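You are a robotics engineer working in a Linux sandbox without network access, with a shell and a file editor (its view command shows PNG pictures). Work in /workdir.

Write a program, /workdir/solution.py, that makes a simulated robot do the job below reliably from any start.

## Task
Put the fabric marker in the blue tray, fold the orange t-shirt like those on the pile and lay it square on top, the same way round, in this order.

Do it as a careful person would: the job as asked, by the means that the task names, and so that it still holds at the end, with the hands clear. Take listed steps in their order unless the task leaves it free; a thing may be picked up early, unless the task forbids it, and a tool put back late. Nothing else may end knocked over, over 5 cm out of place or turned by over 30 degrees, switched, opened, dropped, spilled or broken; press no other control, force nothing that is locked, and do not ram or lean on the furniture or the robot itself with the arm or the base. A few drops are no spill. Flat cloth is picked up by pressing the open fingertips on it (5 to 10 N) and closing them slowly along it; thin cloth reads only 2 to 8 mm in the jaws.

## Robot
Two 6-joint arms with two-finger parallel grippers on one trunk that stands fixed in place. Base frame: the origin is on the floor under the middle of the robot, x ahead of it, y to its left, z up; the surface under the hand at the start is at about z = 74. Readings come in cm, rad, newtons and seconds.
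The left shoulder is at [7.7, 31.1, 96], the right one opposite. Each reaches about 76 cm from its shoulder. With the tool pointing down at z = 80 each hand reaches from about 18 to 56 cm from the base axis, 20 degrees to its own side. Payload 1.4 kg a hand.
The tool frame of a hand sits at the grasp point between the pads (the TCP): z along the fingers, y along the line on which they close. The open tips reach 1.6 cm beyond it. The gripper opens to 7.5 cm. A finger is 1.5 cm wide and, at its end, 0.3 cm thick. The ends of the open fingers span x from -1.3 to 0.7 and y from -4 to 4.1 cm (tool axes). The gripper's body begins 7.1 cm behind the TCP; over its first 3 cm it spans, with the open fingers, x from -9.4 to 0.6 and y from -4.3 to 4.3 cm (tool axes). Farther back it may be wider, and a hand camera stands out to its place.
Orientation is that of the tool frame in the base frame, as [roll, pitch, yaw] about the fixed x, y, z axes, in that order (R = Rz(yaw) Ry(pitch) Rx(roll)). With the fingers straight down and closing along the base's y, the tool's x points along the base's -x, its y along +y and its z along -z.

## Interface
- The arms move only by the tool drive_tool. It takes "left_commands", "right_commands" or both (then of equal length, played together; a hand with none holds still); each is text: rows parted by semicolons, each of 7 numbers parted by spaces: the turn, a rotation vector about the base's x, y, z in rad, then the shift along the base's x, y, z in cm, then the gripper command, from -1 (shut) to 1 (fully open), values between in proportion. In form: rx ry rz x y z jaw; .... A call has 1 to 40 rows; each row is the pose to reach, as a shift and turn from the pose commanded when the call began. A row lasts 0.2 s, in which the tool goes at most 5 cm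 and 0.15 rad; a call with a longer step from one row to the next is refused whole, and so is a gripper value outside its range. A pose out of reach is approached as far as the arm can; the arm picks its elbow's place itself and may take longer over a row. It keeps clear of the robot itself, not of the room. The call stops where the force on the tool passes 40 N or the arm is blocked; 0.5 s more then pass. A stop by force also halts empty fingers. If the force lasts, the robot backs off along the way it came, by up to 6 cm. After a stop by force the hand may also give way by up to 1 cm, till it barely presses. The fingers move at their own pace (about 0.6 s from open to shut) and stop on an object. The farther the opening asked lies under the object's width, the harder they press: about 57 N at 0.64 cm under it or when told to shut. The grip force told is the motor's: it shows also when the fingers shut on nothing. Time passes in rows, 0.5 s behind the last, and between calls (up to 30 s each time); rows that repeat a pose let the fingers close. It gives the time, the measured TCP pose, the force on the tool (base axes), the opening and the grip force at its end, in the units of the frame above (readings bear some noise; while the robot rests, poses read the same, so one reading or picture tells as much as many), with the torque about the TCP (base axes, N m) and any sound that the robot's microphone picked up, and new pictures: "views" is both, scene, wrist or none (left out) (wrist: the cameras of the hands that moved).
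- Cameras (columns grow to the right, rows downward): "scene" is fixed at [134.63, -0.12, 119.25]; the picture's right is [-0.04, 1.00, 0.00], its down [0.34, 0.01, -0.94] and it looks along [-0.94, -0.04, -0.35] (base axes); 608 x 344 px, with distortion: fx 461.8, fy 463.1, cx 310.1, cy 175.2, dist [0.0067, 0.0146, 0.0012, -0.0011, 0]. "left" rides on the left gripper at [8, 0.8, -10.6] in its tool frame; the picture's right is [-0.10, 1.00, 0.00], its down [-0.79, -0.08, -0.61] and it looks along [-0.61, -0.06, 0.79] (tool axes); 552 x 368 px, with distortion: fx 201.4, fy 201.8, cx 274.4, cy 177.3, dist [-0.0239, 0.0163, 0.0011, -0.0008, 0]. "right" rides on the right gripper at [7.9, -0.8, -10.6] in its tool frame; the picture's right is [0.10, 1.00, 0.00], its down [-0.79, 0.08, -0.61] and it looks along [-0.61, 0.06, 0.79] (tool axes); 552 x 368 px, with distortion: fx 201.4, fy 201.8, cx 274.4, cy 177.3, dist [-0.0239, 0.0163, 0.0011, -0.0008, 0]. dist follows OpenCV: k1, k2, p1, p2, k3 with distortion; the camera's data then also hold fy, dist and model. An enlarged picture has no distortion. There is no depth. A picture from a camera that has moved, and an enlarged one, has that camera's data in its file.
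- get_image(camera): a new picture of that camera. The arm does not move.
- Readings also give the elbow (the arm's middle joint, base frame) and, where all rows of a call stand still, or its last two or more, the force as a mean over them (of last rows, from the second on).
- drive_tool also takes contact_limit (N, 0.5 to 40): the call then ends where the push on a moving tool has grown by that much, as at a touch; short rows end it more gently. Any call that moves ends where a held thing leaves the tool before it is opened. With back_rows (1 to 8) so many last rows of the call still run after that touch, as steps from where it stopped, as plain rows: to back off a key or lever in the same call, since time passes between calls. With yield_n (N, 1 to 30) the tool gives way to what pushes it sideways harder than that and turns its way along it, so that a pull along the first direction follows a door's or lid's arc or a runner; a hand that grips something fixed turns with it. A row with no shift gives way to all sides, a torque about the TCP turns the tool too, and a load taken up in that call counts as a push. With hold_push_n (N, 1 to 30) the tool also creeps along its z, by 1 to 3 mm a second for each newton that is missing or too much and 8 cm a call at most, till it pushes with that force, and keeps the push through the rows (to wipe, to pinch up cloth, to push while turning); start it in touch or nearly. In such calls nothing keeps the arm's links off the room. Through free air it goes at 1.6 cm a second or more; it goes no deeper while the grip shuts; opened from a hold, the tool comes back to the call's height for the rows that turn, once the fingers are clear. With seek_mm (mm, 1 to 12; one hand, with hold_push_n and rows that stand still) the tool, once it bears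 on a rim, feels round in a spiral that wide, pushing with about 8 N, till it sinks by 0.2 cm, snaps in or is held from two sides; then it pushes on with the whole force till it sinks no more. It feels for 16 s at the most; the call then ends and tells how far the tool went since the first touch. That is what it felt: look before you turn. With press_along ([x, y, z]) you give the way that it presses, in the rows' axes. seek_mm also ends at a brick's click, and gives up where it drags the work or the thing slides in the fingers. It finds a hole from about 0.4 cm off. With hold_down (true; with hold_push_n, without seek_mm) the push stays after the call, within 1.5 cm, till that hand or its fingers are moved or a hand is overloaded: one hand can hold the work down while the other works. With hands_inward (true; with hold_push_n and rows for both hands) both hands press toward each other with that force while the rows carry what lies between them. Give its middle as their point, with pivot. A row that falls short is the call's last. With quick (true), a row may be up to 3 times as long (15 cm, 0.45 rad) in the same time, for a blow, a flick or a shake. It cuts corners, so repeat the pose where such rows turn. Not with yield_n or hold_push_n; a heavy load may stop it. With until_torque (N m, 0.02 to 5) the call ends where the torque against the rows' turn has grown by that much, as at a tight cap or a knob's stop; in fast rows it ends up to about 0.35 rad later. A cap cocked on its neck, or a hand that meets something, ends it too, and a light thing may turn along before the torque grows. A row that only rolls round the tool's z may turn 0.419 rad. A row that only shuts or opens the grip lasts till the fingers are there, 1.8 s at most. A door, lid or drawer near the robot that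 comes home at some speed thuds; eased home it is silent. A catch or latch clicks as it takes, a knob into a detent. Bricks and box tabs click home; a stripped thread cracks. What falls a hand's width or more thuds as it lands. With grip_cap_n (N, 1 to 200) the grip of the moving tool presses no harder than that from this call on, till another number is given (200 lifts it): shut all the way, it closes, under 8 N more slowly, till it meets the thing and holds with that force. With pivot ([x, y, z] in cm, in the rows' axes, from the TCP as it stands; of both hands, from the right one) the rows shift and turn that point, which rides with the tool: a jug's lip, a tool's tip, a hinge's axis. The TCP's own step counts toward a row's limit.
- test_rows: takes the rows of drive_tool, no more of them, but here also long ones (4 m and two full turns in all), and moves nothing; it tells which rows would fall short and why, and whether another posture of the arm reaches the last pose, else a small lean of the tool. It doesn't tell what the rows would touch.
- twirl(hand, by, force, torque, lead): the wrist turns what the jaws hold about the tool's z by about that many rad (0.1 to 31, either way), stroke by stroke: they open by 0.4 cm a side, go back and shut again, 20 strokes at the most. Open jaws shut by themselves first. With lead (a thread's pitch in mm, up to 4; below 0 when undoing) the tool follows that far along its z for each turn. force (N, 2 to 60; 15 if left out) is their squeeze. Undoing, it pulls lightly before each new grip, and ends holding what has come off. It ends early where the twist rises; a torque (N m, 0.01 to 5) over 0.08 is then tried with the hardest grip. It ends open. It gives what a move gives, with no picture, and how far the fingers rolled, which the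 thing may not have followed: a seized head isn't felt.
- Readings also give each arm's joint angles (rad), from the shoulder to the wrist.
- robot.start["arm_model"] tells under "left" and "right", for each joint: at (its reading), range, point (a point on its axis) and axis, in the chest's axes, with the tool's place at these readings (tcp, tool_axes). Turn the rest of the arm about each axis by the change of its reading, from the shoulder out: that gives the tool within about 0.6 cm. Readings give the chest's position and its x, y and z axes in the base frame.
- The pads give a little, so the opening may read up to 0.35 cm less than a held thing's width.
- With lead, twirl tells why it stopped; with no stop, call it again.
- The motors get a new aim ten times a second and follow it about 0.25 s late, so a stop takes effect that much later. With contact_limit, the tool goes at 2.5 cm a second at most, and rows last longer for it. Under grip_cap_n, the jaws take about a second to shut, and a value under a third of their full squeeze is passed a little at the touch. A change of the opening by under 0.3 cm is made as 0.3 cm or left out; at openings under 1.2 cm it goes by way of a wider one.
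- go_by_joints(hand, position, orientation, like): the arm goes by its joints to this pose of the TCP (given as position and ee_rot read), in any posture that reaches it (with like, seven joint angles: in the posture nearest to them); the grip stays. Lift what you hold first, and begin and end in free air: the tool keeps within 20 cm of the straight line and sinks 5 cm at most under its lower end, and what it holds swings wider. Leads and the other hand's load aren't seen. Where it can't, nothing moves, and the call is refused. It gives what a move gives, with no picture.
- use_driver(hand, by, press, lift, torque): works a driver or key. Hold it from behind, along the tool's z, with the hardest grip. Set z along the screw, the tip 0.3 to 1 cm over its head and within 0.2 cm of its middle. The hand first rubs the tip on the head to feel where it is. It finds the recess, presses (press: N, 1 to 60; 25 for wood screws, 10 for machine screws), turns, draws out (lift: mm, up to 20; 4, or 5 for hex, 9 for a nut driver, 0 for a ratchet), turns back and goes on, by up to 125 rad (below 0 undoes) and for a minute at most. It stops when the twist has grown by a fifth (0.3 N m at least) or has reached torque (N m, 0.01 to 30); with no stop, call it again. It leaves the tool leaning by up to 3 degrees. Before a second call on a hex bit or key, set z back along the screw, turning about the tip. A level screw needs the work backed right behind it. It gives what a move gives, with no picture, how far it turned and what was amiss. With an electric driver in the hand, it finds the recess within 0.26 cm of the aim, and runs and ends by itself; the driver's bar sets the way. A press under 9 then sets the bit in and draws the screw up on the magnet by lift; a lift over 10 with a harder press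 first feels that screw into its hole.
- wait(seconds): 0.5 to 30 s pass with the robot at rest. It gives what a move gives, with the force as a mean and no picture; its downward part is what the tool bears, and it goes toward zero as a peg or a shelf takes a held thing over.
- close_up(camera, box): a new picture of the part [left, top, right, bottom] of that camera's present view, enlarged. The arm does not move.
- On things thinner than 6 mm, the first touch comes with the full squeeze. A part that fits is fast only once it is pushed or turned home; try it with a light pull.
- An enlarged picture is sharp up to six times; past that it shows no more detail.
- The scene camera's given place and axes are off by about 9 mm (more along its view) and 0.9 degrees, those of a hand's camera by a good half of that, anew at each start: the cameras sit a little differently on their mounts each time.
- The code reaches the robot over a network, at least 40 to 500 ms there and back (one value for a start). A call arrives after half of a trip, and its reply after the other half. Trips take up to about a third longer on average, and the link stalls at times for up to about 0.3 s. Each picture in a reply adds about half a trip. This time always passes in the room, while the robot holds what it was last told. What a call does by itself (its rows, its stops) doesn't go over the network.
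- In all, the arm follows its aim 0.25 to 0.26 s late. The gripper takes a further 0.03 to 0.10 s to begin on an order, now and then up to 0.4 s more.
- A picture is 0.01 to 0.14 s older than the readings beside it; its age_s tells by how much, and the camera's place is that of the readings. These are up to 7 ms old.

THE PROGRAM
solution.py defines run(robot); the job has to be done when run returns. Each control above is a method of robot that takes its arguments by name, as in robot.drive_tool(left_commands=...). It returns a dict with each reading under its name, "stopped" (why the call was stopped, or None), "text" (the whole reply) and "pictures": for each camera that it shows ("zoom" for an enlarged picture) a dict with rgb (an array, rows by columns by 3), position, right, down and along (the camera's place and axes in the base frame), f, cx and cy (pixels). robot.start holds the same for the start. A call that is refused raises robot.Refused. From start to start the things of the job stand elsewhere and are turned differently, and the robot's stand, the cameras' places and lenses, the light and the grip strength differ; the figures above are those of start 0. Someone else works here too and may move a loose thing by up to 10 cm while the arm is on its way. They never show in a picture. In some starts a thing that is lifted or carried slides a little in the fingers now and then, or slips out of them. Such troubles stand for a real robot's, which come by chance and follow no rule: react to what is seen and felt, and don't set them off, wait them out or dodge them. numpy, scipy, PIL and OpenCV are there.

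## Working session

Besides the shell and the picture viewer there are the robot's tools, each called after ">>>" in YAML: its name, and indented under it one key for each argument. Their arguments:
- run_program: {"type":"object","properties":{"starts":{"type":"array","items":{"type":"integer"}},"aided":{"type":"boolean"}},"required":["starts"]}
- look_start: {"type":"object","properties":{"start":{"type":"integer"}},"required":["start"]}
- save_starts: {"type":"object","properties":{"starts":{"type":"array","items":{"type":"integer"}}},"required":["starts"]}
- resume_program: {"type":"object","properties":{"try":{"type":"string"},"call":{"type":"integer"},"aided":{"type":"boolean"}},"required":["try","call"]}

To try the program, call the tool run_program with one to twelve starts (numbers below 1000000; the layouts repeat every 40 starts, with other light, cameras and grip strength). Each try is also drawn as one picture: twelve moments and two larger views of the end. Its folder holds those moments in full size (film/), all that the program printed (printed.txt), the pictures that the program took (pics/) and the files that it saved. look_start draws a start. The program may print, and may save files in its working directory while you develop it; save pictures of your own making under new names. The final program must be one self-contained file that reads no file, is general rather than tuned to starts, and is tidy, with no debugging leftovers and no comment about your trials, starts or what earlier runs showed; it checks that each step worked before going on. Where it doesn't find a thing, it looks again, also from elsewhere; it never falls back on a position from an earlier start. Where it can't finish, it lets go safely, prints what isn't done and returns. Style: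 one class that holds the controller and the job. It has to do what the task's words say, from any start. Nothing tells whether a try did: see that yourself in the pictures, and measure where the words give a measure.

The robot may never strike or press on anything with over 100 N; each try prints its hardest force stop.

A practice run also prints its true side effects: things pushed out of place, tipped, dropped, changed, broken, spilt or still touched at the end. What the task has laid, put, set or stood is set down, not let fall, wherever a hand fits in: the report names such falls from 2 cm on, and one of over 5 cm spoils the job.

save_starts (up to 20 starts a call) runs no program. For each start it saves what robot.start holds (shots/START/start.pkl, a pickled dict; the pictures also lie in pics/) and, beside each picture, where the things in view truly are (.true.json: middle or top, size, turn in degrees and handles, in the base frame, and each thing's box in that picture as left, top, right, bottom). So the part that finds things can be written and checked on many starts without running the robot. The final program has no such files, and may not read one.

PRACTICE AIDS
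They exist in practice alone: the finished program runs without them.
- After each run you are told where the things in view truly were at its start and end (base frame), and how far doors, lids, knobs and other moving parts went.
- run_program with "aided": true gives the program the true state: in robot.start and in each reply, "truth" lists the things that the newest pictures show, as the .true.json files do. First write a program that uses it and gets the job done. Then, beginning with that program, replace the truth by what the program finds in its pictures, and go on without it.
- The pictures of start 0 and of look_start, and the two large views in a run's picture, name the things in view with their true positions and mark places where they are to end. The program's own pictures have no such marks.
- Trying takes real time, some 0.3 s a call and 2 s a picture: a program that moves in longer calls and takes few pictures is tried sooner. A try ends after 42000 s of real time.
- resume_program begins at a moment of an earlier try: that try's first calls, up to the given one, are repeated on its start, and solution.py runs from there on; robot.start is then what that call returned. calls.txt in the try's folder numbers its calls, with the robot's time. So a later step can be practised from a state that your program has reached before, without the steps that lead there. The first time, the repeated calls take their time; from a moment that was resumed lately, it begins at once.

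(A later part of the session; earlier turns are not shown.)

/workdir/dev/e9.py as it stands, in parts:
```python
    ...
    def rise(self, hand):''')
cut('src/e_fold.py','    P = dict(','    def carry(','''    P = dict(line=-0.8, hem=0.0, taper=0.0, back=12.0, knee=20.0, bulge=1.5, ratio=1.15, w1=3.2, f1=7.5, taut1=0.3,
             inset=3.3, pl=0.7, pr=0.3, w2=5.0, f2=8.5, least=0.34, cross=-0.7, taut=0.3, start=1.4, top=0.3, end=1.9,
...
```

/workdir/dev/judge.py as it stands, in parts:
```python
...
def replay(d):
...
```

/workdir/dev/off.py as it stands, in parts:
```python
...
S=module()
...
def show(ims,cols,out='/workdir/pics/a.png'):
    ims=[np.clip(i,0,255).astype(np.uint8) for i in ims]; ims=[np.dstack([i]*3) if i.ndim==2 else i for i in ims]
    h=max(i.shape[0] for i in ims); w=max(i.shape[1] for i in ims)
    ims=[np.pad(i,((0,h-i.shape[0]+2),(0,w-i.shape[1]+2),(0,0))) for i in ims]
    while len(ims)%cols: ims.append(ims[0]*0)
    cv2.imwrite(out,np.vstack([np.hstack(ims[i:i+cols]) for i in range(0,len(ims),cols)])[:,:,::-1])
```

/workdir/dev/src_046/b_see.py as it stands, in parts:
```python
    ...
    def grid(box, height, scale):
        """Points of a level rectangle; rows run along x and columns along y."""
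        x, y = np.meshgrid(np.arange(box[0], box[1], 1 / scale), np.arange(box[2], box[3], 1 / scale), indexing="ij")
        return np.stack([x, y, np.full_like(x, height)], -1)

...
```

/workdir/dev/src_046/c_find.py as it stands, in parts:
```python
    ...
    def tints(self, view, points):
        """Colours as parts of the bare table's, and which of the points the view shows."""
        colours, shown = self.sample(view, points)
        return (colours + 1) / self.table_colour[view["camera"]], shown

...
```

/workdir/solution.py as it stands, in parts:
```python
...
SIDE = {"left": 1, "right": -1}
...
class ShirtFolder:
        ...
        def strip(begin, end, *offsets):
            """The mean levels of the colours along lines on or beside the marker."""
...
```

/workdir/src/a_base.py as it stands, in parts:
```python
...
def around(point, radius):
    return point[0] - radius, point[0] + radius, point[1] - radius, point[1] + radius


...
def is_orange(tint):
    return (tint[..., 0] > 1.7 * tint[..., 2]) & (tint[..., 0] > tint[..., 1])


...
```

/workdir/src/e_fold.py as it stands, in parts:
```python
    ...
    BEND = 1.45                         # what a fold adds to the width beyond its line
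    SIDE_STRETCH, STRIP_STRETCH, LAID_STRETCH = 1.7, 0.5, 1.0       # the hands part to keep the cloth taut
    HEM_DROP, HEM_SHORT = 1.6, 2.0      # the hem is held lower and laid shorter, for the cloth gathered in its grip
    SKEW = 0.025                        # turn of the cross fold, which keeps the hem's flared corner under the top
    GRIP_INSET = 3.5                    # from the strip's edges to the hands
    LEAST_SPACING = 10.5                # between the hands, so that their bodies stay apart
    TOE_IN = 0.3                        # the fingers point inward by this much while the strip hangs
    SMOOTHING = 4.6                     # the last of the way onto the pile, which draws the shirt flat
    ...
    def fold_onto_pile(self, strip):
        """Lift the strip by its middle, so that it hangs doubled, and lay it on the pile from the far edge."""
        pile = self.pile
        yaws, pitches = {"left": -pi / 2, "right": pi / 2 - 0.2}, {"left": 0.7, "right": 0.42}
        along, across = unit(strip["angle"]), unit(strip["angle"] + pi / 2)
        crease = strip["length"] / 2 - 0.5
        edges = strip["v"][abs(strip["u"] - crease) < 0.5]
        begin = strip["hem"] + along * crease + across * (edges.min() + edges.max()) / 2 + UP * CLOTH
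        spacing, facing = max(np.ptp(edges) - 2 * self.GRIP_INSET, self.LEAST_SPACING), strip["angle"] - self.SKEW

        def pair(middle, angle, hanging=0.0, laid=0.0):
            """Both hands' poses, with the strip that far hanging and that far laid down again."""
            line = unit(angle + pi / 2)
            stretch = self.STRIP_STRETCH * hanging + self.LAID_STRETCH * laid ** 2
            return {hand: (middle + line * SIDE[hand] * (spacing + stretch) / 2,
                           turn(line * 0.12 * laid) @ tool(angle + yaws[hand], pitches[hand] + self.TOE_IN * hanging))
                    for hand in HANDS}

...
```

>>> run_program:
  starts: [243,135]
  aided: true

```text
start 243: the program ran to its end; ended at 107 s after 57 calls; force stops 0; side effects: none; picture: runs/052_start243/film.png
truly, at the start (base frame, cm): fabric marker middle [37.6, 32.4, 74.8], turned 11.0 degrees; blue tray top [60.4, -40.7, 74.4], turned -66.0 degrees; orange t-shirt middle [42.8, 1.0, 74.2], its own corners (two of the hem, then the upper outer ends) [[18.5, 16.0, 74.2], [20.9, -17.2, 74.2], [56.0, -23.3, 74.3], [52.5, 27.0, 74.3]], the middle of its top edge [63.1, 2.5, 74.2], 100% lying open; folded orange t-shirt middle [30.8, -32.2, 79.2], turned -92.0 degrees; folded orange t-shirt middle [30.7, -32.3, 77.1], turned -91.0 degrees; folded orange t-shirt middle [31.2, -33.1, 75.0], turned -93.0 degrees
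truly, at the end (base frame, cm): fabric marker middle [37.6, 32.4, 74.8], turned 11.0 degrees; blue tray top [60.4, -40.7, 74.4], turned -66.0 degrees; orange t-shirt middle [42.8, 1.0, 74.2], its own corners (two of the hem, then the upper outer ends) [[18.5, 16.0, 74.2], [20.9, -17.2, 74.2], [56.0, -23.3, 74.3], [52.5, 27.0, 74.3]], the middle of its top edge [63.1, 2.5, 74.2], 100% lying open; folded orange t-shirt middle [30.8, -32.2, 79.2], turned -92.0 degrees; folded orange t-shirt middle [30.7, -32.3, 77.1], turned -91.0 degrees; folded orange t-shirt middle [31.2, -33.1, 75.0], turned -93.0 degrees; blue tray middle [60.4, -40.7, 75.5], turned -66.0 degrees

start 135: the program ran to its end; ended at 93 s after 57 calls; force stops 0; side effects: none; picture: runs/052_start135/film.png
truly, at the start (base frame, cm): fabric marker middle [40.8, 28.8, 74.8], turned 2.0 degrees; blue tray top [59.4, -40.0, 74.4], turned -115.0 degrees; orange t-shirt middle [42.8, 1.0, 74.2], its own corners (two of the hem, then the upper outer ends) [[18.5, 16.0, 74.2], [20.9, -17.2, 74.2], [56.0, -23.3, 74.3], [52.5, 27.0, 74.3]], the middle of its top edge [63.1, 2.5, 74.2], 100% lying open; folded orange t-shirt middle [31.3, -31.3, 79.2], turned -85.0 degrees; folded orange t-shirt middle [31.4, -30.9, 77.1], turned -84.0 degrees; folded orange t-shirt middle [32.1, -31.6, 75.0], turned -86.0 degrees; blue tray middle [59.4, -40.0, 75.5], turned -115.0 degrees
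truly, at the end (base frame, cm): fabric marker middle [40.8, 28.8, 74.8], turned 2.0 degrees; blue tray top [59.4, -40.0, 74.4], turned -115.0 degrees; orange t-shirt middle [42.8, 1.0, 74.2], its own corners (two of the hem, then the upper outer ends) [[18.5, 16.0, 74.2], [20.9, -17.2, 74.2], [56.0, -23.3, 74.3], [52.5, 27.0, 74.3]], the middle of its top edge [63.1, 2.5, 74.2], 100% lying open; folded orange t-shirt middle [31.3, -31.3, 79.2], turned -85.0 degrees; folded orange t-shirt middle [31.4, -30.9, 77.1], turned -84.0 degrees; folded orange t-shirt middle [32.1, -31.6, 75.0], turned -86.0 degrees; blue tray middle [59.4, -40.0, 75.5], turned -115.0 degrees
```

```bash
cd /workdir; cp dev/final_047.py solution.py; for s in 243 135; do echo == $s; sed -E 's/mount \[[^]]*\]//; s/sd \[[^]]*\]//; s/age [0-9.]*//' runs/052_start$s/out.txt; done
```

```text
== 243
err [-0.2 -0.6 -0.5 -2.6 -0.3 -1.4  0.4  0.2  0.0 -0.2 -0.4 -0.2 -2.0  0.4  0.1  0.0 -5.2 10.0]
hover     q [-22.0  58.0  51.0  42.0  12.0 -19.0]  d [ 0.4  0.1  1.3] shift [-0.7  0.3  0.2] turn [-0.4 -0.2  0.1]  
          q [-22.0  58.0  51.0  42.0  12.0 -19.0]  d [ 0.3  0.1  1.3] shift [-0.8  0.3  0.1] turn [-0.4 -0.3  0.1]  
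          q [-22.0  58.0  51.0  42.0  12.0 -19.0]  d [ 0.3  0.1  1.2] shift [-0.8  0.3  0.1] turn [-0.5 -0.3  0.0]  
          q [-22.0  59.0  51.0  42.0  12.0 -19.0]  d [ 0.3  0.0  1.2] shift [-0.8  0.3  0.1] turn [-0.4 -0.2  0.1]  
near      q [-14.0  34.0  93.0  37.0   8.0 -12.0]  d [-0.5  0.1 -0.9] shift [-0.4 -0.1  0.2] turn [-0.2 -0.2 -0.1]  
          q [-14.0  34.0  93.0  37.0   8.0 -12.0]  d [-0.5  0.1 -0.8] shift [-0.4 -0.1  0.2] turn [-0.2 -0.2 -0.1]  
hover2    q [-22.0  59.0  50.0  44.0  13.0 -19.0]  d [ 0.3  0.0  1.3] shift [-0.8  0.3  0.1] turn [-0.4 -0.3  0.1]  
          q [-22.0  59.0  50.0  44.0  13.0 -19.0]  d [ 0.3  0.0  1.2] shift [-0.8  0.3  0.1] turn [-0.4 -0.3  0.1]  
flat      q [-19.0  56.0  50.0  55.0   6.0 -18.0]  d [-0.1 -0.0 -1.3] shift [-0.9  0.1  0.0] turn [-0.3 -0.2 -0.1]  
          q [-19.0  56.0  49.0  55.0   6.0 -18.0]  d [-0.1 -0.0 -1.2] shift [-0.9  0.1  0.0] turn [-0.3 -0.1 -0.1]  
side      q [  1.0  55.0  50.0  51.0   2.0   1.0]  d [-0.2 -0.2  0.4] shift [-0.7 -0.2 -0.0] turn [-0.3 -0.1 -0.3]  
          q [  1.0  55.0  50.0  51.0   2.0   1.0]  d [-0.2 -0.2  0.4] shift [-0.7 -0.2 -0.0] turn [-0.3 -0.1 -0.2]  
knee      q [-23.0  55.0  50.0  37.0  21.0 -58.0]  d [-0.1  0.3  0.5] shift [-0.6  0.2  0.0] turn [-0.2 -0.1  0.4]  
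          q [-23.0  55.0  50.0  37.0  21.0 -58.0]  d [-0.1  0.2  0.5] shift [-0.5  0.2 -0.0] turn [-0.2 -0.0  0.6]  
end       q [-11.0  37.0  88.0  39.0  17.0 -46.0]  d [ 0.0  0.1 -0.7] shift [-0.5 -0.3  0.3] turn [-0.2 -0.4 -0.0]  
          q [-11.0  37.0  88.0  38.0  17.0 -46.0]  d [ 0.0  0.1 -0.7] shift [-0.5 -0.2  0.2] turn [-0.2 -0.4 -0.0]  
down      q [-11.0  51.0  51.0  77.0   1.0 -11.0]  d [ 0.1  0.4 -1.0] shift [-0.6  0.2 -0.0] turn [-0.1  0.1  0.3]  
          q [-11.0  51.0  51.0  77.0   1.0 -11.0]  d [ 0.1  0.3 -1.0] shift [-0.6  0.1 -0.0] turn [-0.1  0.1  0.3]  
high      q [ -7.0  31.0  51.0  76.0   5.0 -43.0]  d [ 0.1 -0.4 -0.9] shift [-0.1 -0.2  0.0] turn [-0.4 -0.2 -0.1]  
          q [ -7.0  31.0  51.0  76.0   5.0 -43.0]  d [ 0.1 -0.4 -0.9] shift [-0.1 -0.2  0.0] turn [-0.4 -0.1 -0.1]  
== 135
err [ 0.7 -0.4 -0.1 -1.4  0.3 -2.6  0.8  0.4  0.1 -0.0 -0.0 -0.3 -1.2 -0.1 -0.1  0.3 -5.7 10.0]
hover     q [-22.0  64.0  40.0  50.0  11.0 -16.0]  d [ 0.4  0.0  0.9] shift [-0.5  0.3  0.0] turn [-0.1 -0.2  0.1]  
          q [-22.0  64.0  40.0  49.0  11.0 -16.0]  d [ 0.4 -0.0  0.9] shift [-0.5  0.3  0.0] turn [-0.2 -0.3  0.1]  
          q [-22.0  64.0  39.0  50.0  11.0 -16.0]  d [ 0.3 -0.0  0.8] shift [-0.5  0.3  0.1] turn [-0.2 -0.2  0.0]  
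          q [-22.0  64.0  39.0  50.0  11.0 -15.0]  d [ 0.3 -0.0  0.8] shift [-0.5  0.3  0.0] turn [-0.2 -0.3  0.0]  
near      q [-14.0  32.0  95.0  33.0   7.0  -8.0]  d [-0.3 -0.0 -0.5] shift [-0.2 -0.1  0.1] turn [-0.0 -0.2 -0.1]  
          q [-14.0  32.0  95.0  33.0   7.0  -8.0]  d [-0.3 -0.0 -0.5] shift [-0.2 -0.1  0.1] turn [-0.0 -0.3 -0.1]  
hover2    q [-22.0  63.0  40.0  50.0  11.0 -15.0]  d [ 0.4 -0.1  1.0] shift [-0.4  0.2  0.0] turn [-0.1 -0.3  0.1]  
          q [-22.0  63.0  41.0  50.0  11.0 -15.0]  d [ 0.4 -0.1  1.0] shift [-0.5  0.2  0.0] turn [-0.1 -0.3  0.1]  
flat      q [-19.0  58.0  44.0  58.0   5.0 -14.0]  d [ 0.3 -0.2 -0.6] shift [-0.4 -0.0 -0.0] turn [-0.0 -0.1 -0.1]  
          q [-19.0  58.0  44.0  58.0   5.0 -14.0]  d [ 0.2 -0.2 -0.6] shift [-0.4 -0.0 -0.1] turn [-0.0 -0.2 -0.1]  
side      q [  1.0  58.0  45.0  55.0   1.0   6.0]  d [-0.3 -0.2 -0.8] shift [-0.4 -0.2 -0.1] turn [-0.1 -0.1 -0.1]  
          q [  1.0  58.0  45.0  55.0   1.0   6.0]  d [-0.3 -0.2 -0.8] shift [-0.4 -0.2 -0.0] turn [-0.1 -0.1 -0.2]  
knee      q [-24.0  58.0  43.0  42.0  22.0 -55.0]  d [ 0.1  0.0  0.5] shift [-0.4  0.2  0.1] turn [-0.0 -0.2  0.1]  
          q [-24.0  57.0  43.0  42.0  22.0 -55.0]  d [ 0.1  0.0  0.5] shift [-0.3  0.2  0.0] turn [-0.0 -0.2  0.1]  
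end       q [-11.0  39.0  83.0  43.0  15.0 -42.0]  d [-0.2  0.1 -0.5] shift [-0.2 -0.1  0.1] turn [-0.1 -0.3 -0.1]  
          q [-11.0  39.0  83.0  42.0  15.0 -42.0]  d [-0.2  0.1 -0.5] shift [-0.2 -0.1  0.1] turn [-0.1 -0.3 -0.1]  
down      q [-11.0  56.0  42.0  83.0  -1.0  -7.0]  d [ 0.1  0.3 -0.8] shift [-0.4  0.2 -0.2] turn [ 0.1  0.0  0.3]  
          q [-11.0  56.0  42.0  83.0  -1.0  -7.0]  d [ 0.1  0.2 -0.8] shift [-0.4  0.2 -0.2] turn [ 0.1 -0.0  0.3]  
high      q [ -7.0  35.0  45.0  80.0   5.0 -39.0]  d [-0.1 -0.3 -0.8] shift [-0.0 -0.1 -0.1] turn [-0.3 -0.2 -0.3]  
          q [ -7.0  34.0  45.0  80.0   5.0 -39.0]  d [-0.1 -0.3 -0.7] shift [-0.0 -0.2 -0.1] turn [-0.2 -0.2 -0.3]  
```

```bash
cd /workdir; python3 - <<'E'
p='src/e_fold.py'; s=open(p).read()
def sub(a,b):
    global s
    assert s.count(a)==1,a
    s=s.replace(a,b)
sub('''    GRIP_INSET = 3.5                    # from the strip's edges to the hands
    LEAST_SPACING = 10.5                # between the hands, so that their bodies stay apart
''','''    STRIP_SPACING = 10.3                # between the hands on the strip, so that their bodies stay apart
''')
sub('1.7, 0.5, 1.0 ','1.7, 0.5, 1.2 ')
sub('''        spacing, facing = max(np.ptp(edges) - 2 * self.GRIP_INSET, self.LEAST_SPACING), strip["angle"] - self.SKEW
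''','''        facing = strip["angle"] - self.SKEW
''')
sub('''            stretch = self.STRIP_STRETCH * hanging + self.LAID_STRETCH * laid ** 2
            return {hand: (middle + line * SIDE[hand] * (spacing + stretch) / 2,
''','''            spacing = self.STRIP_SPACING + self.STRIP_STRETCH * hanging + self.LAID_STRETCH * laid ** 2
            return {hand: (middle + line * SIDE[hand] * spacing / 2,
''')
open(p,'w').write(s)
E
cat src/*.py > solution.py; python3 -c "import solution"; awk 'length>120' solution.py | wc -l; cp solution.py dev/final_053.py
```

```text
0
```

>>> run_program:
  starts: [160,162,163,164,165,166,167,169,175,176,177,191]

```text
start 160: the program ran to its end; ended at 200 s after 85 calls; force stops 0; side effects: none; picture: runs/053_start160/film.png
truly, at the start (base frame, cm): fabric marker middle [50.5, 30.7, 74.8], turned 8.0 degrees; blue tray top [63.6, -37.5, 74.4], turned -72.0 degrees; orange t-shirt middle [42.8, 1.0, 74.2], its own corners (two of the hem, then the upper outer ends) [[18.5, 16.0, 74.2], [20.9, -17.2, 74.2], [56.0, -23.3, 74.3], [52.5, 27.0, 74.3]], the middle of its top edge [63.1, 2.5, 74.2], 100% lying open; folded orange t-shirt middle [30.0, -32.4, 79.2], turned -89.0 degrees; folded orange t-shirt middle [30.1, -32.3, 77.1], turned -88.0 degrees; folded orange t-shirt middle [30.6, -33.0, 75.0], turned -90.0 degrees; blue tray middle [63.6, -37.5, 75.5], turned -72.0 degrees
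truly, at the end (base frame, cm): fabric marker middle [62.9, -37.6, 75.2], turned -68.0 degrees; blue tray top [63.5, -37.6, 74.4], turned -72.0 degrees; orange t-shirt middle [29.9, -33.4, 81.8], its own corners (two of the hem, then the upper outer ends) [[39.2, -31.9, 81.4], [38.5, -36.9, 80.7], [36.5, -31.2, 82.4], [33.9, -37.2, 82.5]], the middle of its top edge [41.1, -32.5, 80.3], 26% lying open; folded orange t-shirt middle [30.0, -32.4, 79.2], turned -89.0 degrees; folded orange t-shirt middle [30.1, -32.3, 77.1], turned -88.0 degrees; folded orange t-shirt middle [30.6, -33.0, 75.0], turned -90.0 degrees
Done: the marker is in the tray and the t-shirt lies folded on the pile.

start 162: the program ran to its end; ended at 242 s after 86 calls; force stops 0; side effects: none; picture: runs/053_start162/film.png
truly, at the start (base frame, cm): fabric marker middle [55.5, 35.6, 74.8], turned -27.0 degrees; blue tray top [64.5, -37.2, 74.4], turned -93.0 degrees; orange t-shirt middle [42.8, 1.0, 74.2], its own corners (two of the hem, then the upper outer ends) [[18.5, 16.0, 74.2], [20.9, -17.2, 74.2], [56.0, -23.3, 74.3], [52.5, 27.0, 74.3]], the middle of its top edge [63.1, 2.5, 74.2], 100% lying open; folded orange t-shirt middle [31.5, -37.2, 79.2], turned -84.0 degrees; folded orange t-shirt middle [31.6, -36.7, 77.1], turned -83.0 degrees; folded orange t-shirt middle [32.3, -37.3, 75.0], turned -85.0 degrees; blue tray middle [64.5, -37.2, 75.5], turned -93.0 degrees
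truly, at the end (base frame, cm): fabric marker middle [63.8, -37.2, 75.2], turned -92.0 degrees; blue tray top [64.3, -37.1, 74.4], turned -93.0 degrees; orange t-shirt middle [30.6, -38.3, 81.8], its own corners (two of the hem, then the upper outer ends) [[40.2, -32.9, 81.2], [38.7, -40.4, 81.1], [37.0, -37.3, 81.1], [34.4, -43.5, 82.4]], the middle of its top edge [41.9, -37.0, 80.4], 27% lying open; folded orange t-shirt middle [31.5, -37.2, 79.2], turned -84.0 degrees; folded orange t-shirt middle [31.6, -36.7, 77.1], turned -83.0 degrees; folded orange t-shirt middle [32.3, -37.3, 75.0], turned -85.0 degrees
Done: the marker is in the tray and the t-shirt lies folded on the pile.

start 163: the program ran to its end; ended at 256 s after 92 calls; force stops 0; side effects: none; picture: runs/053_start163/film.png
truly, at the start (base frame, cm): fabric marker middle [37.6, 32.4, 74.8], turned 11.0 degrees; blue tray top [60.4, -40.7, 74.4], turned -66.0 degrees; orange t-shirt middle [42.8, 1.0, 74.2], its own corners (two of the hem, then the upper outer ends) [[18.5, 16.0, 74.2], [20.9, -17.2, 74.2], [56.0, -23.3, 74.3], [52.5, 27.0, 74.3]], the middle of its top edge [63.1, 2.5, 74.2], 100% lying open; folded orange t-shirt middle [30.8, -32.2, 79.2], turned -92.0 degrees; folded orange t-shirt middle [30.7, -32.3, 77.1], turned -91.0 degrees; folded orange t-shirt middle [31.2, -33.1, 75.0], turned -93.0 degrees
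truly, at the end (base frame, cm): fabric marker middle [60.6, -40.6, 75.2], turned -62.0 degrees; blue tray top [60.4, -40.7, 74.4], turned -66.0 degrees; orange t-shirt middle [35.0, -32.2, 81.9], its own corners (two of the hem, then the upper outer ends) [[39.1, -30.5, 80.4], [43.7, -35.2, 79.5], [39.7, -30.7, 82.0], [40.0, -37.5, 82.4]], the middle of its top edge [45.2, -32.6, 79.6], 24% lying open; folded orange t-shirt middle [30.8, -32.2, 79.2], turned -92.0 degrees; folded orange t-shirt middle [30.6, -32.3, 77.1], turned -91.0 degrees; folded orange t-shirt middle [31.2, -33.1, 75.0], turned -93.0 degrees; blue tray middle [60.4, -40.7, 75.5], turned -66.0 degrees
Not done: folding the t-shirt neatly onto the pile, since the shirt overhangs the pile by 6.1 cm.

start 164: the program ran to its end; ended at 217 s after 89 calls; force stops 0; side effects: none; picture: runs/053_start164/film.png
truly, at the start (base frame, cm): fabric marker middle [40.2, 27.3, 74.8], turned -10.0 degrees; orange t-shirt middle [42.8, 1.0, 74.2], its own corners (two of the hem, then the upper outer ends) [[18.5, 16.0, 74.2], [20.9, -17.2, 74.2], [56.0, -23.3, 74.3], [52.5, 27.0, 74.3]], the middle of its top edge [63.1, 2.5, 74.2], 100% lying open; folded orange t-shirt middle [29.1, -36.6, 79.2], turned -90.0 degrees; folded orange t-shirt middle [29.2, -36.5, 77.1], turned -89.0 degrees; folded orange t-shirt middle [29.6, -37.3, 75.0], turned -91.0 degrees
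truly, at the end (base frame, cm): fabric marker middle [60.9, -40.3, 75.2], turned -52.0 degrees; blue tray top [61.4, -39.6, 74.4], turned -55.0 degrees; orange t-shirt middle [28.5, -37.3, 81.7], its own corners (two of the hem, then the upper outer ends) [[39.3, -32.3, 81.1], [37.4, -43.5, 80.8], [33.1, -38.8, 81.5], [32.4, -42.1, 82.6]], the middle of its top edge [39.8, -38.1, 80.4], 27% lying open; folded orange t-shirt middle [29.1, -36.6, 79.2], turned -90.0 degrees; folded orange t-shirt middle [29.2, -36.5, 77.1], turned -89.0 degrees; folded orange t-shirt middle [29.6, -37.3, 75.0], turned -91.0 degrees
Done: the marker is in the tray and the t-shirt lies folded on the pile.

start 165: the program ran to its end; ended at 243 s after 86 calls; force stops 0; side effects: none; picture: runs/053_start165/film.png
truly, at the start (base frame, cm): fabric marker middle [56.3, 31.7, 74.8], turned 10.0 degrees; blue tray top [54.4, -35.8, 74.4], turned -96.0 degrees; orange t-shirt middle [42.8, 1.0, 74.2], its own corners (two of the hem, then the upper outer ends) [[18.5, 16.0, 74.2], [20.9, -17.2, 74.2], [56.0, -23.3, 74.3], [52.5, 27.0, 74.3]], the middle of its top edge [63.1, 2.5, 74.2], 100% lying open; folded orange t-shirt middle [31.1, -32.0, 79.2], turned -95.0 degrees; folded orange t-shirt middle [31.0, -32.2, 77.1], turned -94.0 degrees; folded orange t-shirt middle [31.5, -33.0, 75.0], turned -96.0 degrees; blue tray middle [54.4, -35.8, 75.5], turned -96.0 degrees
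truly, at the end (base frame, cm): fabric marker middle [53.5, -36.4, 75.2], turned -96.0 degrees; blue tray top [54.4, -35.8, 74.4], turned -96.0 degrees; orange t-shirt middle [30.1, -32.8, 81.6], its own corners (two of the hem, then the upper outer ends) [[39.1, -31.7, 81.0], [38.4, -38.4, 80.8], [35.7, -34.0, 81.3], [34.3, -39.2, 82.8]], the middle of its top edge [41.6, -31.7, 80.4], 27% lying open; folded orange t-shirt middle [31.1, -32.0, 79.2], turned -95.0 degrees; folded orange t-shirt middle [31.0, -32.2, 77.1], turned -94.0 degrees; folded orange t-shirt middle [31.5, -33.0, 75.0], turned -96.0 degrees; blue tray middle [54.4, -35.8, 75.5], turned -96.0 degrees
Done: the marker is in the tray and the t-shirt lies folded on the pile.

start 166: the program ran to its end; ended at 241 s after 89 calls; force stops 0; side effects: none; picture: runs/053_start166/film.png
truly, at the start (base frame, cm): fabric marker middle [55.0, 37.9, 74.8], turned -49.0 degrees; orange t-shirt middle [42.8, 1.0, 74.2], its own corners (two of the hem, then the upper outer ends) [[18.5, 16.0, 74.2], [20.9, -17.2, 74.2], [56.0, -23.3, 74.3], [52.5, 27.0, 74.3]], the middle of its top edge [63.1, 2.5, 74.2], 100% lying open; folded orange t-shirt middle [31.5, -35.1, 79.2], turned -85.0 degrees; folded orange t-shirt middle [31.6, -34.7, 77.1], turned -84.0 degrees; folded orange t-shirt middle [32.3, -35.4, 75.0], turned -87.0 degrees; blue tray middle [57.6, -39.4, 75.5], turned -72.0 degrees
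truly, at the end (base frame, cm): fabric marker middle [56.7, -39.5, 75.2], turned -72.0 degrees; orange t-shirt middle [30.2, -35.9, 81.8], its own corners (two of the hem, then the upper outer ends) [[37.2, -34.6, 81.5], [39.5, -38.2, 80.9], [35.1, -33.6, 81.7], [34.0, -41.4, 81.7]], the middle of its top edge [42.0, -36.1, 80.4], 26% lying open; folded orange t-shirt middle [31.5, -35.1, 79.2], turned -85.0 degrees; folded orange t-shirt middle [31.6, -34.7, 77.1], turned -84.0 degrees; folded orange t-shirt middle [32.3, -35.4, 75.0], turned -87.0 degrees; blue tray middle [57.6, -39.4, 75.5], turned -72.0 degrees
Done: the marker is in the tray and the t-shirt lies folded on the pile.

start 167: the program ran to its end; ended at 232 s after 85 calls; force stops 0; side effects: none; picture: runs/053_start167/film.png
truly, at the start (base frame, cm): fabric marker middle [61.0, 31.8, 74.8], turned -33.0 degrees; blue tray top [53.6, -39.7, 74.4], turned -76.0 degrees; orange t-shirt middle [42.8, 1.0, 74.2], its own corners (two of the hem, then the upper outer ends) [[18.5, 16.0, 74.2], [20.9, -17.2, 74.2], [56.0, -23.3, 74.3], [52.5, 27.0, 74.3]], the middle of its top edge [63.1, 2.5, 74.2], 100% lying open; folded orange t-shirt middle [30.1, -36.8, 79.2], turned -92.0 degrees; folded orange t-shirt middle [30.0, -36.9, 77.1], turned -91.0 degrees; folded orange t-shirt middle [30.5, -37.7, 75.0], turned -94.0 degrees; blue tray middle [53.6, -39.7, 75.5], turned -76.0 degrees
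truly, at the end (base frame, cm): fabric marker middle [52.9, -40.4, 75.2], turned -76.0 degrees; blue tray top [53.5, -39.7, 74.4], turned -76.0 degrees; orange t-shirt middle [30.0, -37.1, 81.7], its own corners (two of the hem, then the upper outer ends) [[37.5, -33.8, 81.3], [38.8, -42.8, 80.7], [35.1, -36.2, 81.5], [34.4, -43.3, 82.5]], the middle of its top edge [41.1, -36.9, 80.4], 26% lying open; folded orange t-shirt middle [30.1, -36.8, 79.2], turned -92.0 degrees; folded orange t-shirt middle [30.0, -36.9, 77.1], turned -91.0 degrees; folded orange t-shirt middle [30.5, -37.7, 75.0], turned -94.0 degrees; blue tray middle [53.5, -39.7, 75.5], turned -76.0 degrees
Done: the marker is in the tray and the t-shirt lies folded on the pile.

start 169: the program ran to its end; ended at 228 s after 89 calls; force stops 0; side effects: none; picture: runs/053_start169/film.png
truly, at the start (base frame, cm): fabric marker middle [50.4, 38.8, 74.8], turned 4.0 degrees; blue tray top [59.5, -38.0, 74.4], turned -80.0 degrees; orange t-shirt middle [42.8, 1.0, 74.2], its own corners (two of the hem, then the upper outer ends) [[18.5, 16.0, 74.2], [20.9, -17.2, 74.2], [56.0, -23.3, 74.3], [52.5, 27.0, 74.3]], the middle of its top edge [63.1, 2.5, 74.2], 100% lying open; folded orange t-shirt middle [31.0, -32.7, 79.2], turned -87.0 degrees; folded orange t-shirt middle [31.1, -32.4, 77.1], turned -85.0 degrees; folded orange t-shirt middle [31.8, -33.1, 75.0], turned -88.0 degrees; blue tray middle [59.5, -38.0, 75.5], turned -80.0 degrees
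truly, at the end (base frame, cm): fabric marker middle [58.6, -37.9, 75.2], turned -80.0 degrees; blue tray top [59.0, -38.1, 74.4], turned -80.0 degrees; orange t-shirt middle [30.6, -33.1, 81.7], its own corners (two of the hem, then the upper outer ends) [[40.6, -26.8, 80.7], [37.1, -37.9, 80.4], [37.0, -37.3, 82.4], [35.2, -36.6, 82.8]], the middle of its top edge [41.3, -30.7, 80.4], 28% lying open; folded orange t-shirt middle [31.0, -32.7, 79.2], turned -87.0 degrees; folded orange t-shirt middle [31.1, -32.4, 77.1], turned -86.0 degrees; folded orange t-shirt middle [31.8, -33.1, 75.0], turned -88.0 degrees; blue tray middle [59.0, -38.1, 75.5], turned -80.0 degrees
Done: the marker is in the tray and the t-shirt lies folded on the pile.

start 175: the program ran to its end; ended at 203 s after 85 calls; force stops 0; side effects: none; picture: runs/053_start175/film.png
truly, at the start (base frame, cm): fabric marker middle [40.8, 28.8, 74.8], turned 2.0 degrees; blue tray top [59.4, -40.0, 74.4], turned -115.0 degrees; orange t-shirt middle [42.8, 1.0, 74.2], its own corners (two of the hem, then the upper outer ends) [[18.5, 16.0, 74.2], [20.9, -17.2, 74.2], [56.0, -23.3, 74.3], [52.5, 27.0, 74.3]], the middle of its top edge [63.1, 2.5, 74.2], 100% lying open; folded orange t-shirt middle [31.3, -31.3, 79.2], turned -85.0 degrees; folded orange t-shirt middle [31.4, -30.9, 77.1], turned -84.0 degrees; folded orange t-shirt middle [32.1, -31.6, 75.0], turned -86.0 degrees
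truly, at the end (base frame, cm): fabric marker middle [58.6, -40.1, 75.2], turned 65.0 degrees; blue tray top [59.3, -40.0, 74.4], turned -115.0 degrees; orange t-shirt middle [31.1, -32.1, 81.6], its own corners (two of the hem, then the upper outer ends) [[37.7, -26.5, 80.7], [40.4, -33.5, 81.3], [35.5, -28.8, 81.7], [35.9, -38.8, 82.3]], the middle of its top edge [42.7, -32.0, 80.3], 27% lying open; folded orange t-shirt middle [31.3, -31.3, 79.2], turned -85.0 degrees; folded orange t-shirt middle [31.4, -30.9, 77.1], turned -84.0 degrees; folded orange t-shirt middle [32.1, -31.6, 75.0], turned -86.0 degrees; blue tray middle [59.3, -40.0, 75.5], turned -115.0 degrees
Done: the marker is in the tray and the t-shirt lies folded on the pile.

start 176: the program ran to its end; ended at 217 s after 85 calls; force stops 0; side effects: none; picture: runs/053_start176/film.png
truly, at the start (base frame, cm): fabric marker middle [47.2, 36.9, 74.8], turned -24.0 degrees; blue tray top [58.4, -38.3, 74.4], turned -88.0 degrees; orange t-shirt middle [42.8, 1.0, 74.2], its own corners (two of the hem, then the upper outer ends) [[18.5, 16.0, 74.2], [20.9, -17.2, 74.2], [56.0, -23.3, 74.3], [52.5, 27.0, 74.3]], the middle of its top edge [63.1, 2.5, 74.2], 100% lying open; folded orange t-shirt middle [31.0, -35.1, 79.2], turned -84.0 degrees; folded orange t-shirt middle [31.1, -34.6, 77.1], turned -83.0 degrees; folded orange t-shirt middle [31.8, -35.3, 75.0], turned -86.0 degrees
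truly, at the end (base frame, cm): fabric marker middle [57.4, -38.1, 75.2], turned -87.0 degrees; blue tray top [58.2, -38.3, 74.4], turned -88.0 degrees; orange t-shirt middle [30.7, -36.2, 81.6], its own corners (two of the hem, then the upper outer ends) [[40.9, -30.6, 80.6], [40.4, -43.2, 80.8], [36.1, -37.1, 81.1], [35.3, -41.1, 82.0]], the middle of its top edge [41.8, -35.4, 80.4], 28% lying open; folded orange t-shirt middle [31.0, -35.1, 79.2], turned -84.0 degrees; folded orange t-shirt middle [31.1, -34.6, 77.1], turned -83.0 degrees; folded orange t-shirt middle [31.8, -35.3, 75.0], turned -86.0 degrees; blue tray middle [58.2, -38.3, 75.5], turned -88.0 degrees
Done: the marker is in the tray and the t-shirt lies folded on the pile.

start 177: the program ran to its end; ended at 226 s after 85 calls; force stops 0; side effects: none; picture: runs/053_start177/film.png
truly, at the start (base frame, cm): fabric marker middle [61.7, 32.9, 74.8], turned -3.0 degrees; blue tray top [52.6, -41.4, 74.4], turned -87.0 degrees; orange t-shirt middle [42.8, 1.0, 74.2], its own corners (two of the hem, then the upper outer ends) [[18.5, 16.0, 74.2], [20.9, -17.2, 74.2], [56.0, -23.3, 74.3], [52.5, 27.0, 74.3]], the middle of its top edge [63.1, 2.5, 74.2], 100% lying open; folded orange t-shirt middle [31.1, -37.2, 79.2], turned -88.0 degrees; folded orange t-shirt middle [31.2, -37.0, 77.1], turned -87.0 degrees; folded orange t-shirt middle [31.7, -37.8, 75.0], turned -89.0 degrees; blue tray middle [52.6, -41.4, 75.5], turned -87.0 degrees
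truly, at the end (base frame, cm): fabric marker middle [51.9, -41.7, 75.2], turned -86.0 degrees; blue tray top [52.6, -41.4, 74.4], turned -87.0 degrees; orange t-shirt middle [30.7, -37.9, 81.7], its own corners (two of the hem, then the upper outer ends) [[40.5, -31.0, 80.7], [39.4, -40.5, 80.7], [36.4, -37.4, 81.4], [35.2, -43.6, 81.9]], the middle of its top edge [42.2, -37.5, 80.4], 26% lying open; folded orange t-shirt middle [31.1, -37.2, 79.2], turned -88.0 degrees; folded orange t-shirt middle [31.2, -37.0, 77.1], turned -87.0 degrees; folded orange t-shirt middle [31.7, -37.8, 75.0], turned -89.0 degrees; blue tray middle [52.6, -41.4, 75.5], turned -87.0 degrees
Done: the marker is in the tray and the t-shirt lies folded on the pile.

start 191: the program ran to its end; ended at 222 s after 86 calls; force stops 0; side effects: none; picture: runs/053_start191/film.png
truly, at the start (base frame, cm): fabric marker middle [50.2, 36.1, 74.8], turned -39.0 degrees; blue tray top [61.2, -38.5, 74.4], turned -97.0 degrees; orange t-shirt middle [42.8, 1.0, 74.2], its own corners (two of the hem, then the upper outer ends) [[18.5, 16.0, 74.2], [20.9, -17.2, 74.2], [56.0, -23.3, 74.3], [52.5, 27.0, 74.3]], the middle of its top edge [63.1, 2.5, 74.2], 100% lying open; folded orange t-shirt middle [31.6, -37.3, 79.2], turned -90.0 degrees; folded orange t-shirt middle [31.7, -37.2, 77.1], turned -89.0 degrees; folded orange t-shirt middle [32.1, -38.0, 75.0], turned -91.0 degrees
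truly, at the end (base frame, cm): fabric marker middle [60.3, -38.1, 75.2], turned -95.0 degrees; blue tray top [61.0, -38.5, 74.4], turned -98.0 degrees; orange t-shirt middle [31.0, -37.9, 81.6], its own corners (two of the hem, then the upper outer ends) [[39.2, -34.9, 81.2], [40.7, -41.9, 80.9], [36.8, -32.3, 82.3], [34.4, -45.4, 82.6]], the middle of its top edge [42.6, -37.7, 80.4], 27% lying open; folded orange t-shirt middle [31.6, -37.3, 79.2], turned -90.0 degrees; folded orange t-shirt middle [31.7, -37.2, 77.1], turned -89.0 degrees; folded orange t-shirt middle [32.1, -38.0, 75.0], turned -91.0 degrees
Done: the marker is in the tray and the t-shirt lies folded on the pile.
```

>>> save_starts:
  starts: [160,162,163,164,165,166,167,169,175,176,177,191]

```text
shots/160: start.pkl, pics/000_scene.true.json, pics/000_right.true.json, pics/000_left.true.json
shots/162: start.pkl, pics/000_scene.true.json, pics/000_right.true.json, pics/000_left.true.json
shots/163: start.pkl, pics/000_scene.true.json, pics/000_right.true.json, pics/000_left.true.json
shots/164: start.pkl, pics/000_scene.true.json, pics/000_right.true.json, pics/000_left.true.json
shots/165: start.pkl, pics/000_scene.true.json, pics/000_right.true.json, pics/000_left.true.json
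shots/166: start.pkl, pics/000_scene.true.json, pics/000_right.true.json, pics/000_left.true.json
shots/167: start.pkl, pics/000_scene.true.json, pics/000_right.true.json, pics/000_left.true.json
shots/169: start.pkl, pics/000_scene.true.json, pics/000_right.true.json, pics/000_left.true.json
shots/175: start.pkl, pics/000_scene.true.json, pics/000_right.true.json, pics/000_left.true.json
shots/176: start.pkl, pics/000_scene.true.json, pics/000_right.true.json, pics/000_left.true.json
shots/177: start.pkl, pics/000_scene.true.json, pics/000_right.true.json, pics/000_left.true.json
shots/191: start.pkl, pics/000_scene.true.json, pics/000_right.true.json, pics/000_left.true.json
```

```bash
cd /workdir/dev; export OMP_NUM_THREADS=1 OPENBLAS_NUM_THREADS=1; python3 judge.py 053; cut -c1-150 ../runs/053_start163/calls.txt | tail -42
```

```text
053_start160 pile u -11.3 11.3 v -9.4 9.1 | with shirt u -11.0 12.7 v -9.9 8.5 | top +3.2 like 0.93 off +1.8 +0.0
053_start162 pile u -11.4 11.6 v -9.1 9.1 | with shirt u -11.5 11.9 v -10.8 8.5 | top +4.0 like 0.85 off +0.8 -0.2
053_start163 pile u -7.5 8.7 v -9.7 9.3 | with shirt u -13.3 14.8 v -8.5 9.0 | top +3.2 like 0.92 off +3.5 +1.5
053_start164 pile u -11.2 11.5 v -9.0 9.2 | with shirt u -11.0 12.2 v -9.8 8.8 | top +4.5 like 0.85 off +1.2 -0.2
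053_start165 pile u -12.3 11.5 v -9.8 9.2 | with shirt u -11.3 11.8 v -10.2 9.1 | top +3.8 like 0.90 off +1.0 +0.5
053_start166 pile u -11.5 11.3 v -9.4 9.2 | with shirt u -11.5 12.2 v -9.9 8.6 | top +3.2 like 0.63 off +1.0 -0.5
053_start167 pile u -11.4 11.4 v -9.3 9.3 | with shirt u -10.8 12.4 v -9.4 9.5 | top +3.8 like 0.91 off +1.8 +0.0
053_start169 pile u -11.4 11.3 v -9.3 9.2 | with shirt u -11.0 11.7 v -10.8 10.4 | top +2.5 like 0.86 off +1.2 +1.2
053_start175 pile u -11.6 11.4 v -9.8 9.4 | with shirt u -10.8 12.1 v -9.7 9.1 | top +3.2 like 0.86 off +1.8 -0.8
053_start176 pile u -11.4 11.4 v -9.3 9.2 | with shirt u -10.9 12.4 v -11.2 8.6 | top +3.5 like 0.81 off +1.5 -0.2
053_start177 pile u -11.1 11.1 v -9.3 9.2 | with shirt u -11.0 12.5 v -9.2 9.4 | top +3.5 like 0.91 off +1.2 +0.0
053_start191 pile u -11.3 11.6 v -9.2 9.1 | with shirt u -11.0 11.8 v -10.6 8.7 | top +2.8 like 0.86 off +1.2 +0.0
51 115.5 s test_rows
52 115.9 s test_rows
53 119.0 s drive_tool
54 120.1 s drive_tool
55 135.1 s drive_tool
56 137.0 s drive_tool
57 139.1 s drive_tool
58 140.2 s drive_tool
59 150.2 s drive_tool
60 152.1 s drive_tool
61 153.8 s drive_tool
62 160.2 s drive_tool
63 165.9 s drive_tool
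64 168.0 s drive_tool
65 173.6 s drive_tool
66 175.8 s drive_tool
67 177.9 s drive_tool
68 182.6 s drive_tool
69 183.0 s get_image
70 190.8 s drive_tool
71 191.1 s get_image
72 191.9 s get_image
73 192.7 s close_up
74 197.2 s drive_tool
75 198.8 s drive_tool
76 204.9 s drive_tool
77 206.8 s drive_tool
78 210.1 s drive_tool
79 215.3 s drive_tool
80 219.9 s drive_tool
81 222.6 s drive_tool
82 224.7 s drive_tool
83 231.3 s drive_tool
84 234.4 s drive_tool
85 234.8 s get_image
86 241.4 s drive_tool
87 241.8 s get_image
88 246.6 s drive_tool
89 247.0 s close_up
90 250.4 s drive_tool
91 250.8 s get_image
92 255.4 s drive_tool
```

View /workdir/pics/a.png

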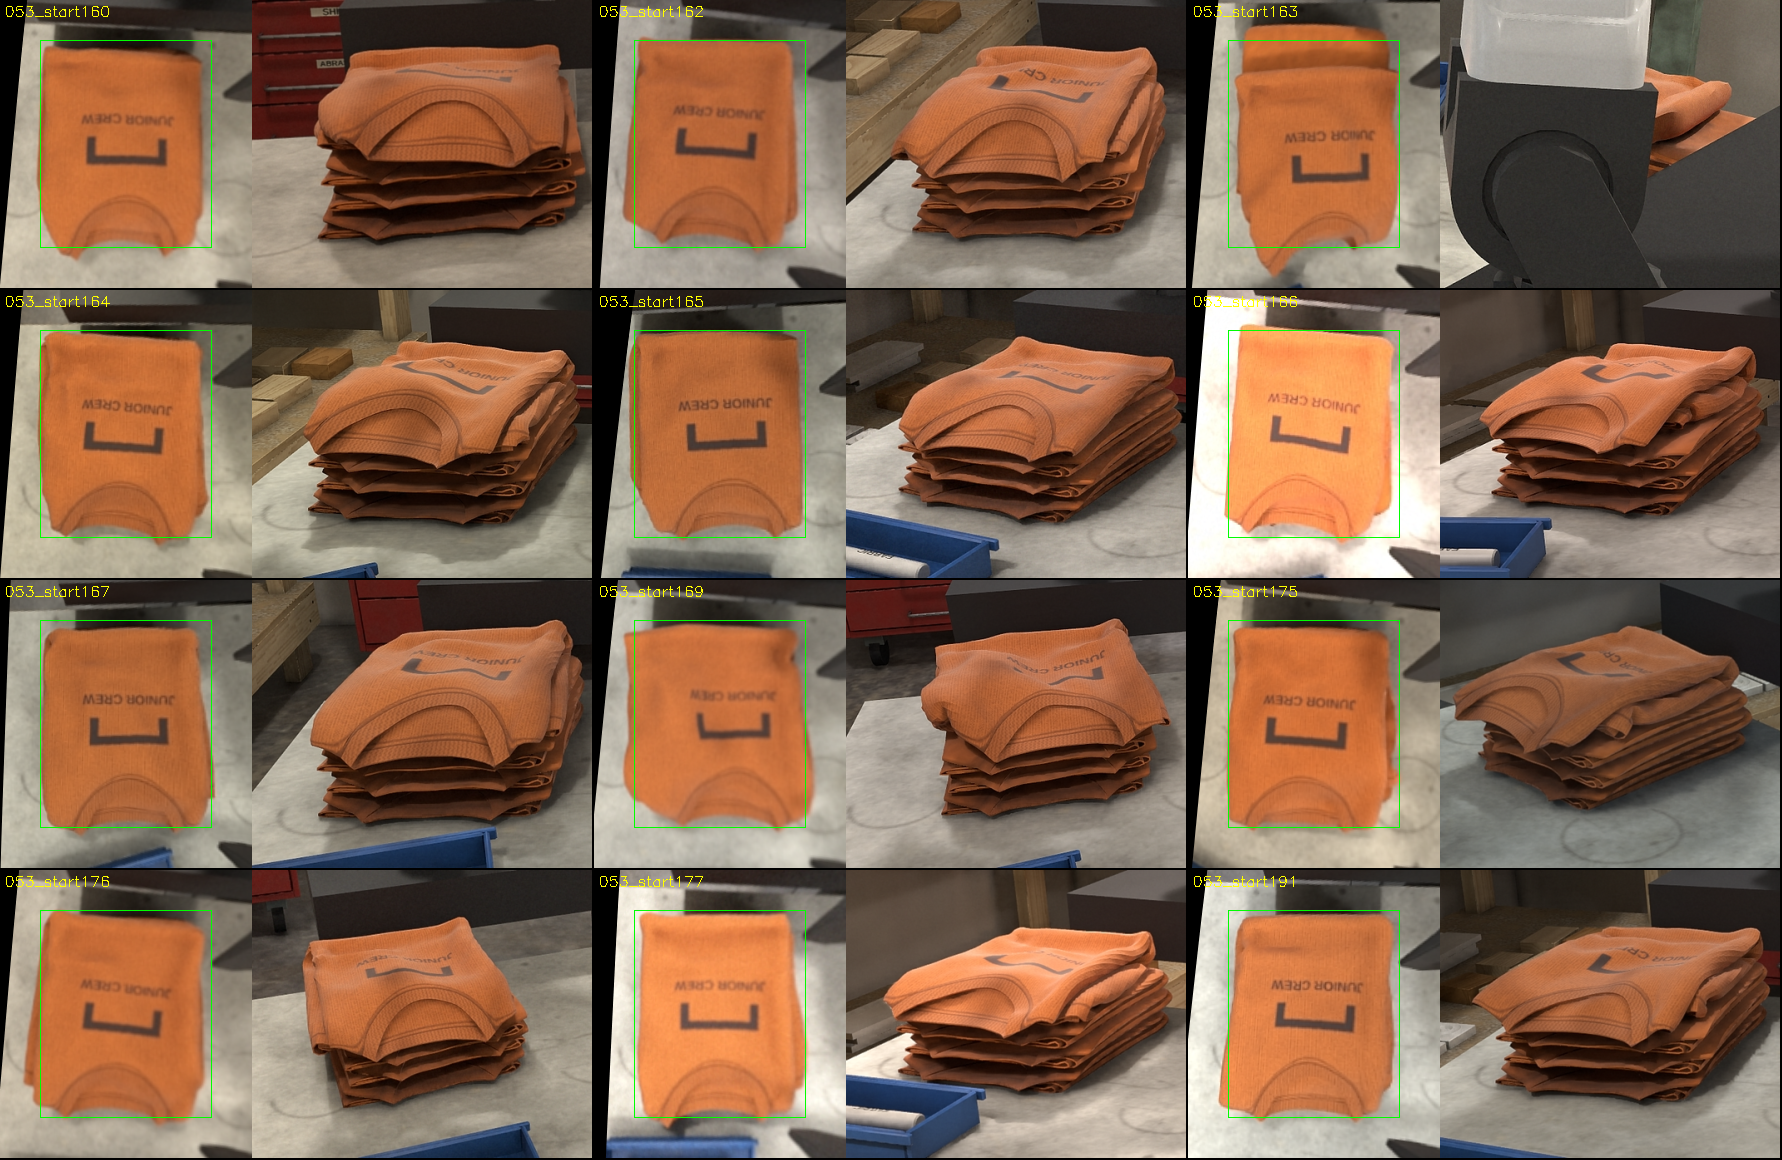

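```bash
cd /workdir/dev; export OMP_NUM_THREADS=1 OPENBLAS_NUM_THREADS=1; cat > p163.py <<'E'
from judge import *
j,V=replay('/workdir/runs/053_start163'); p=j.pile; print({k:v for k,v in p.items() if k!='points'})
pickle.dump(({a:b for a,b in j.__dict__.items() if a not in('robot','sift')},V),open('/tmp/r163.pkl','wb'))
ims=[]
for v in V[:12]:
    pts=j.grid(S.around(p['middle'],18),p['middle'][2]-.8,6); t,sh=j.tints(v,pts)
    if sh.mean()<.05: continue
    im=np.clip(t*170,0,255)*sh[...,None]; o=S.is_orange(t)&sh; cnt=sh&(o|(t.max(2)>.35))
    m=np.zeros_like(im); m[o]=(0,160,0); m[cnt&~o]=(200,0,0); im=np.ascontiguousarray(np.hstack([im,m])).astype(np.uint8); cv2.putText(im,os.path.basename(v['file']),(4,16),0,.5,(255,255,0),1); ims.append(im)
show(ims,3)
E
python3 p163.py
```

```text
{'middle': array([ 34.05, -32.9 ,  79.6 ]), 'angle': np.float64(-0.004999999999999005), 'length': np.float64(16.38854817229551), 'width': np.float64(18.49664688849608)}
```

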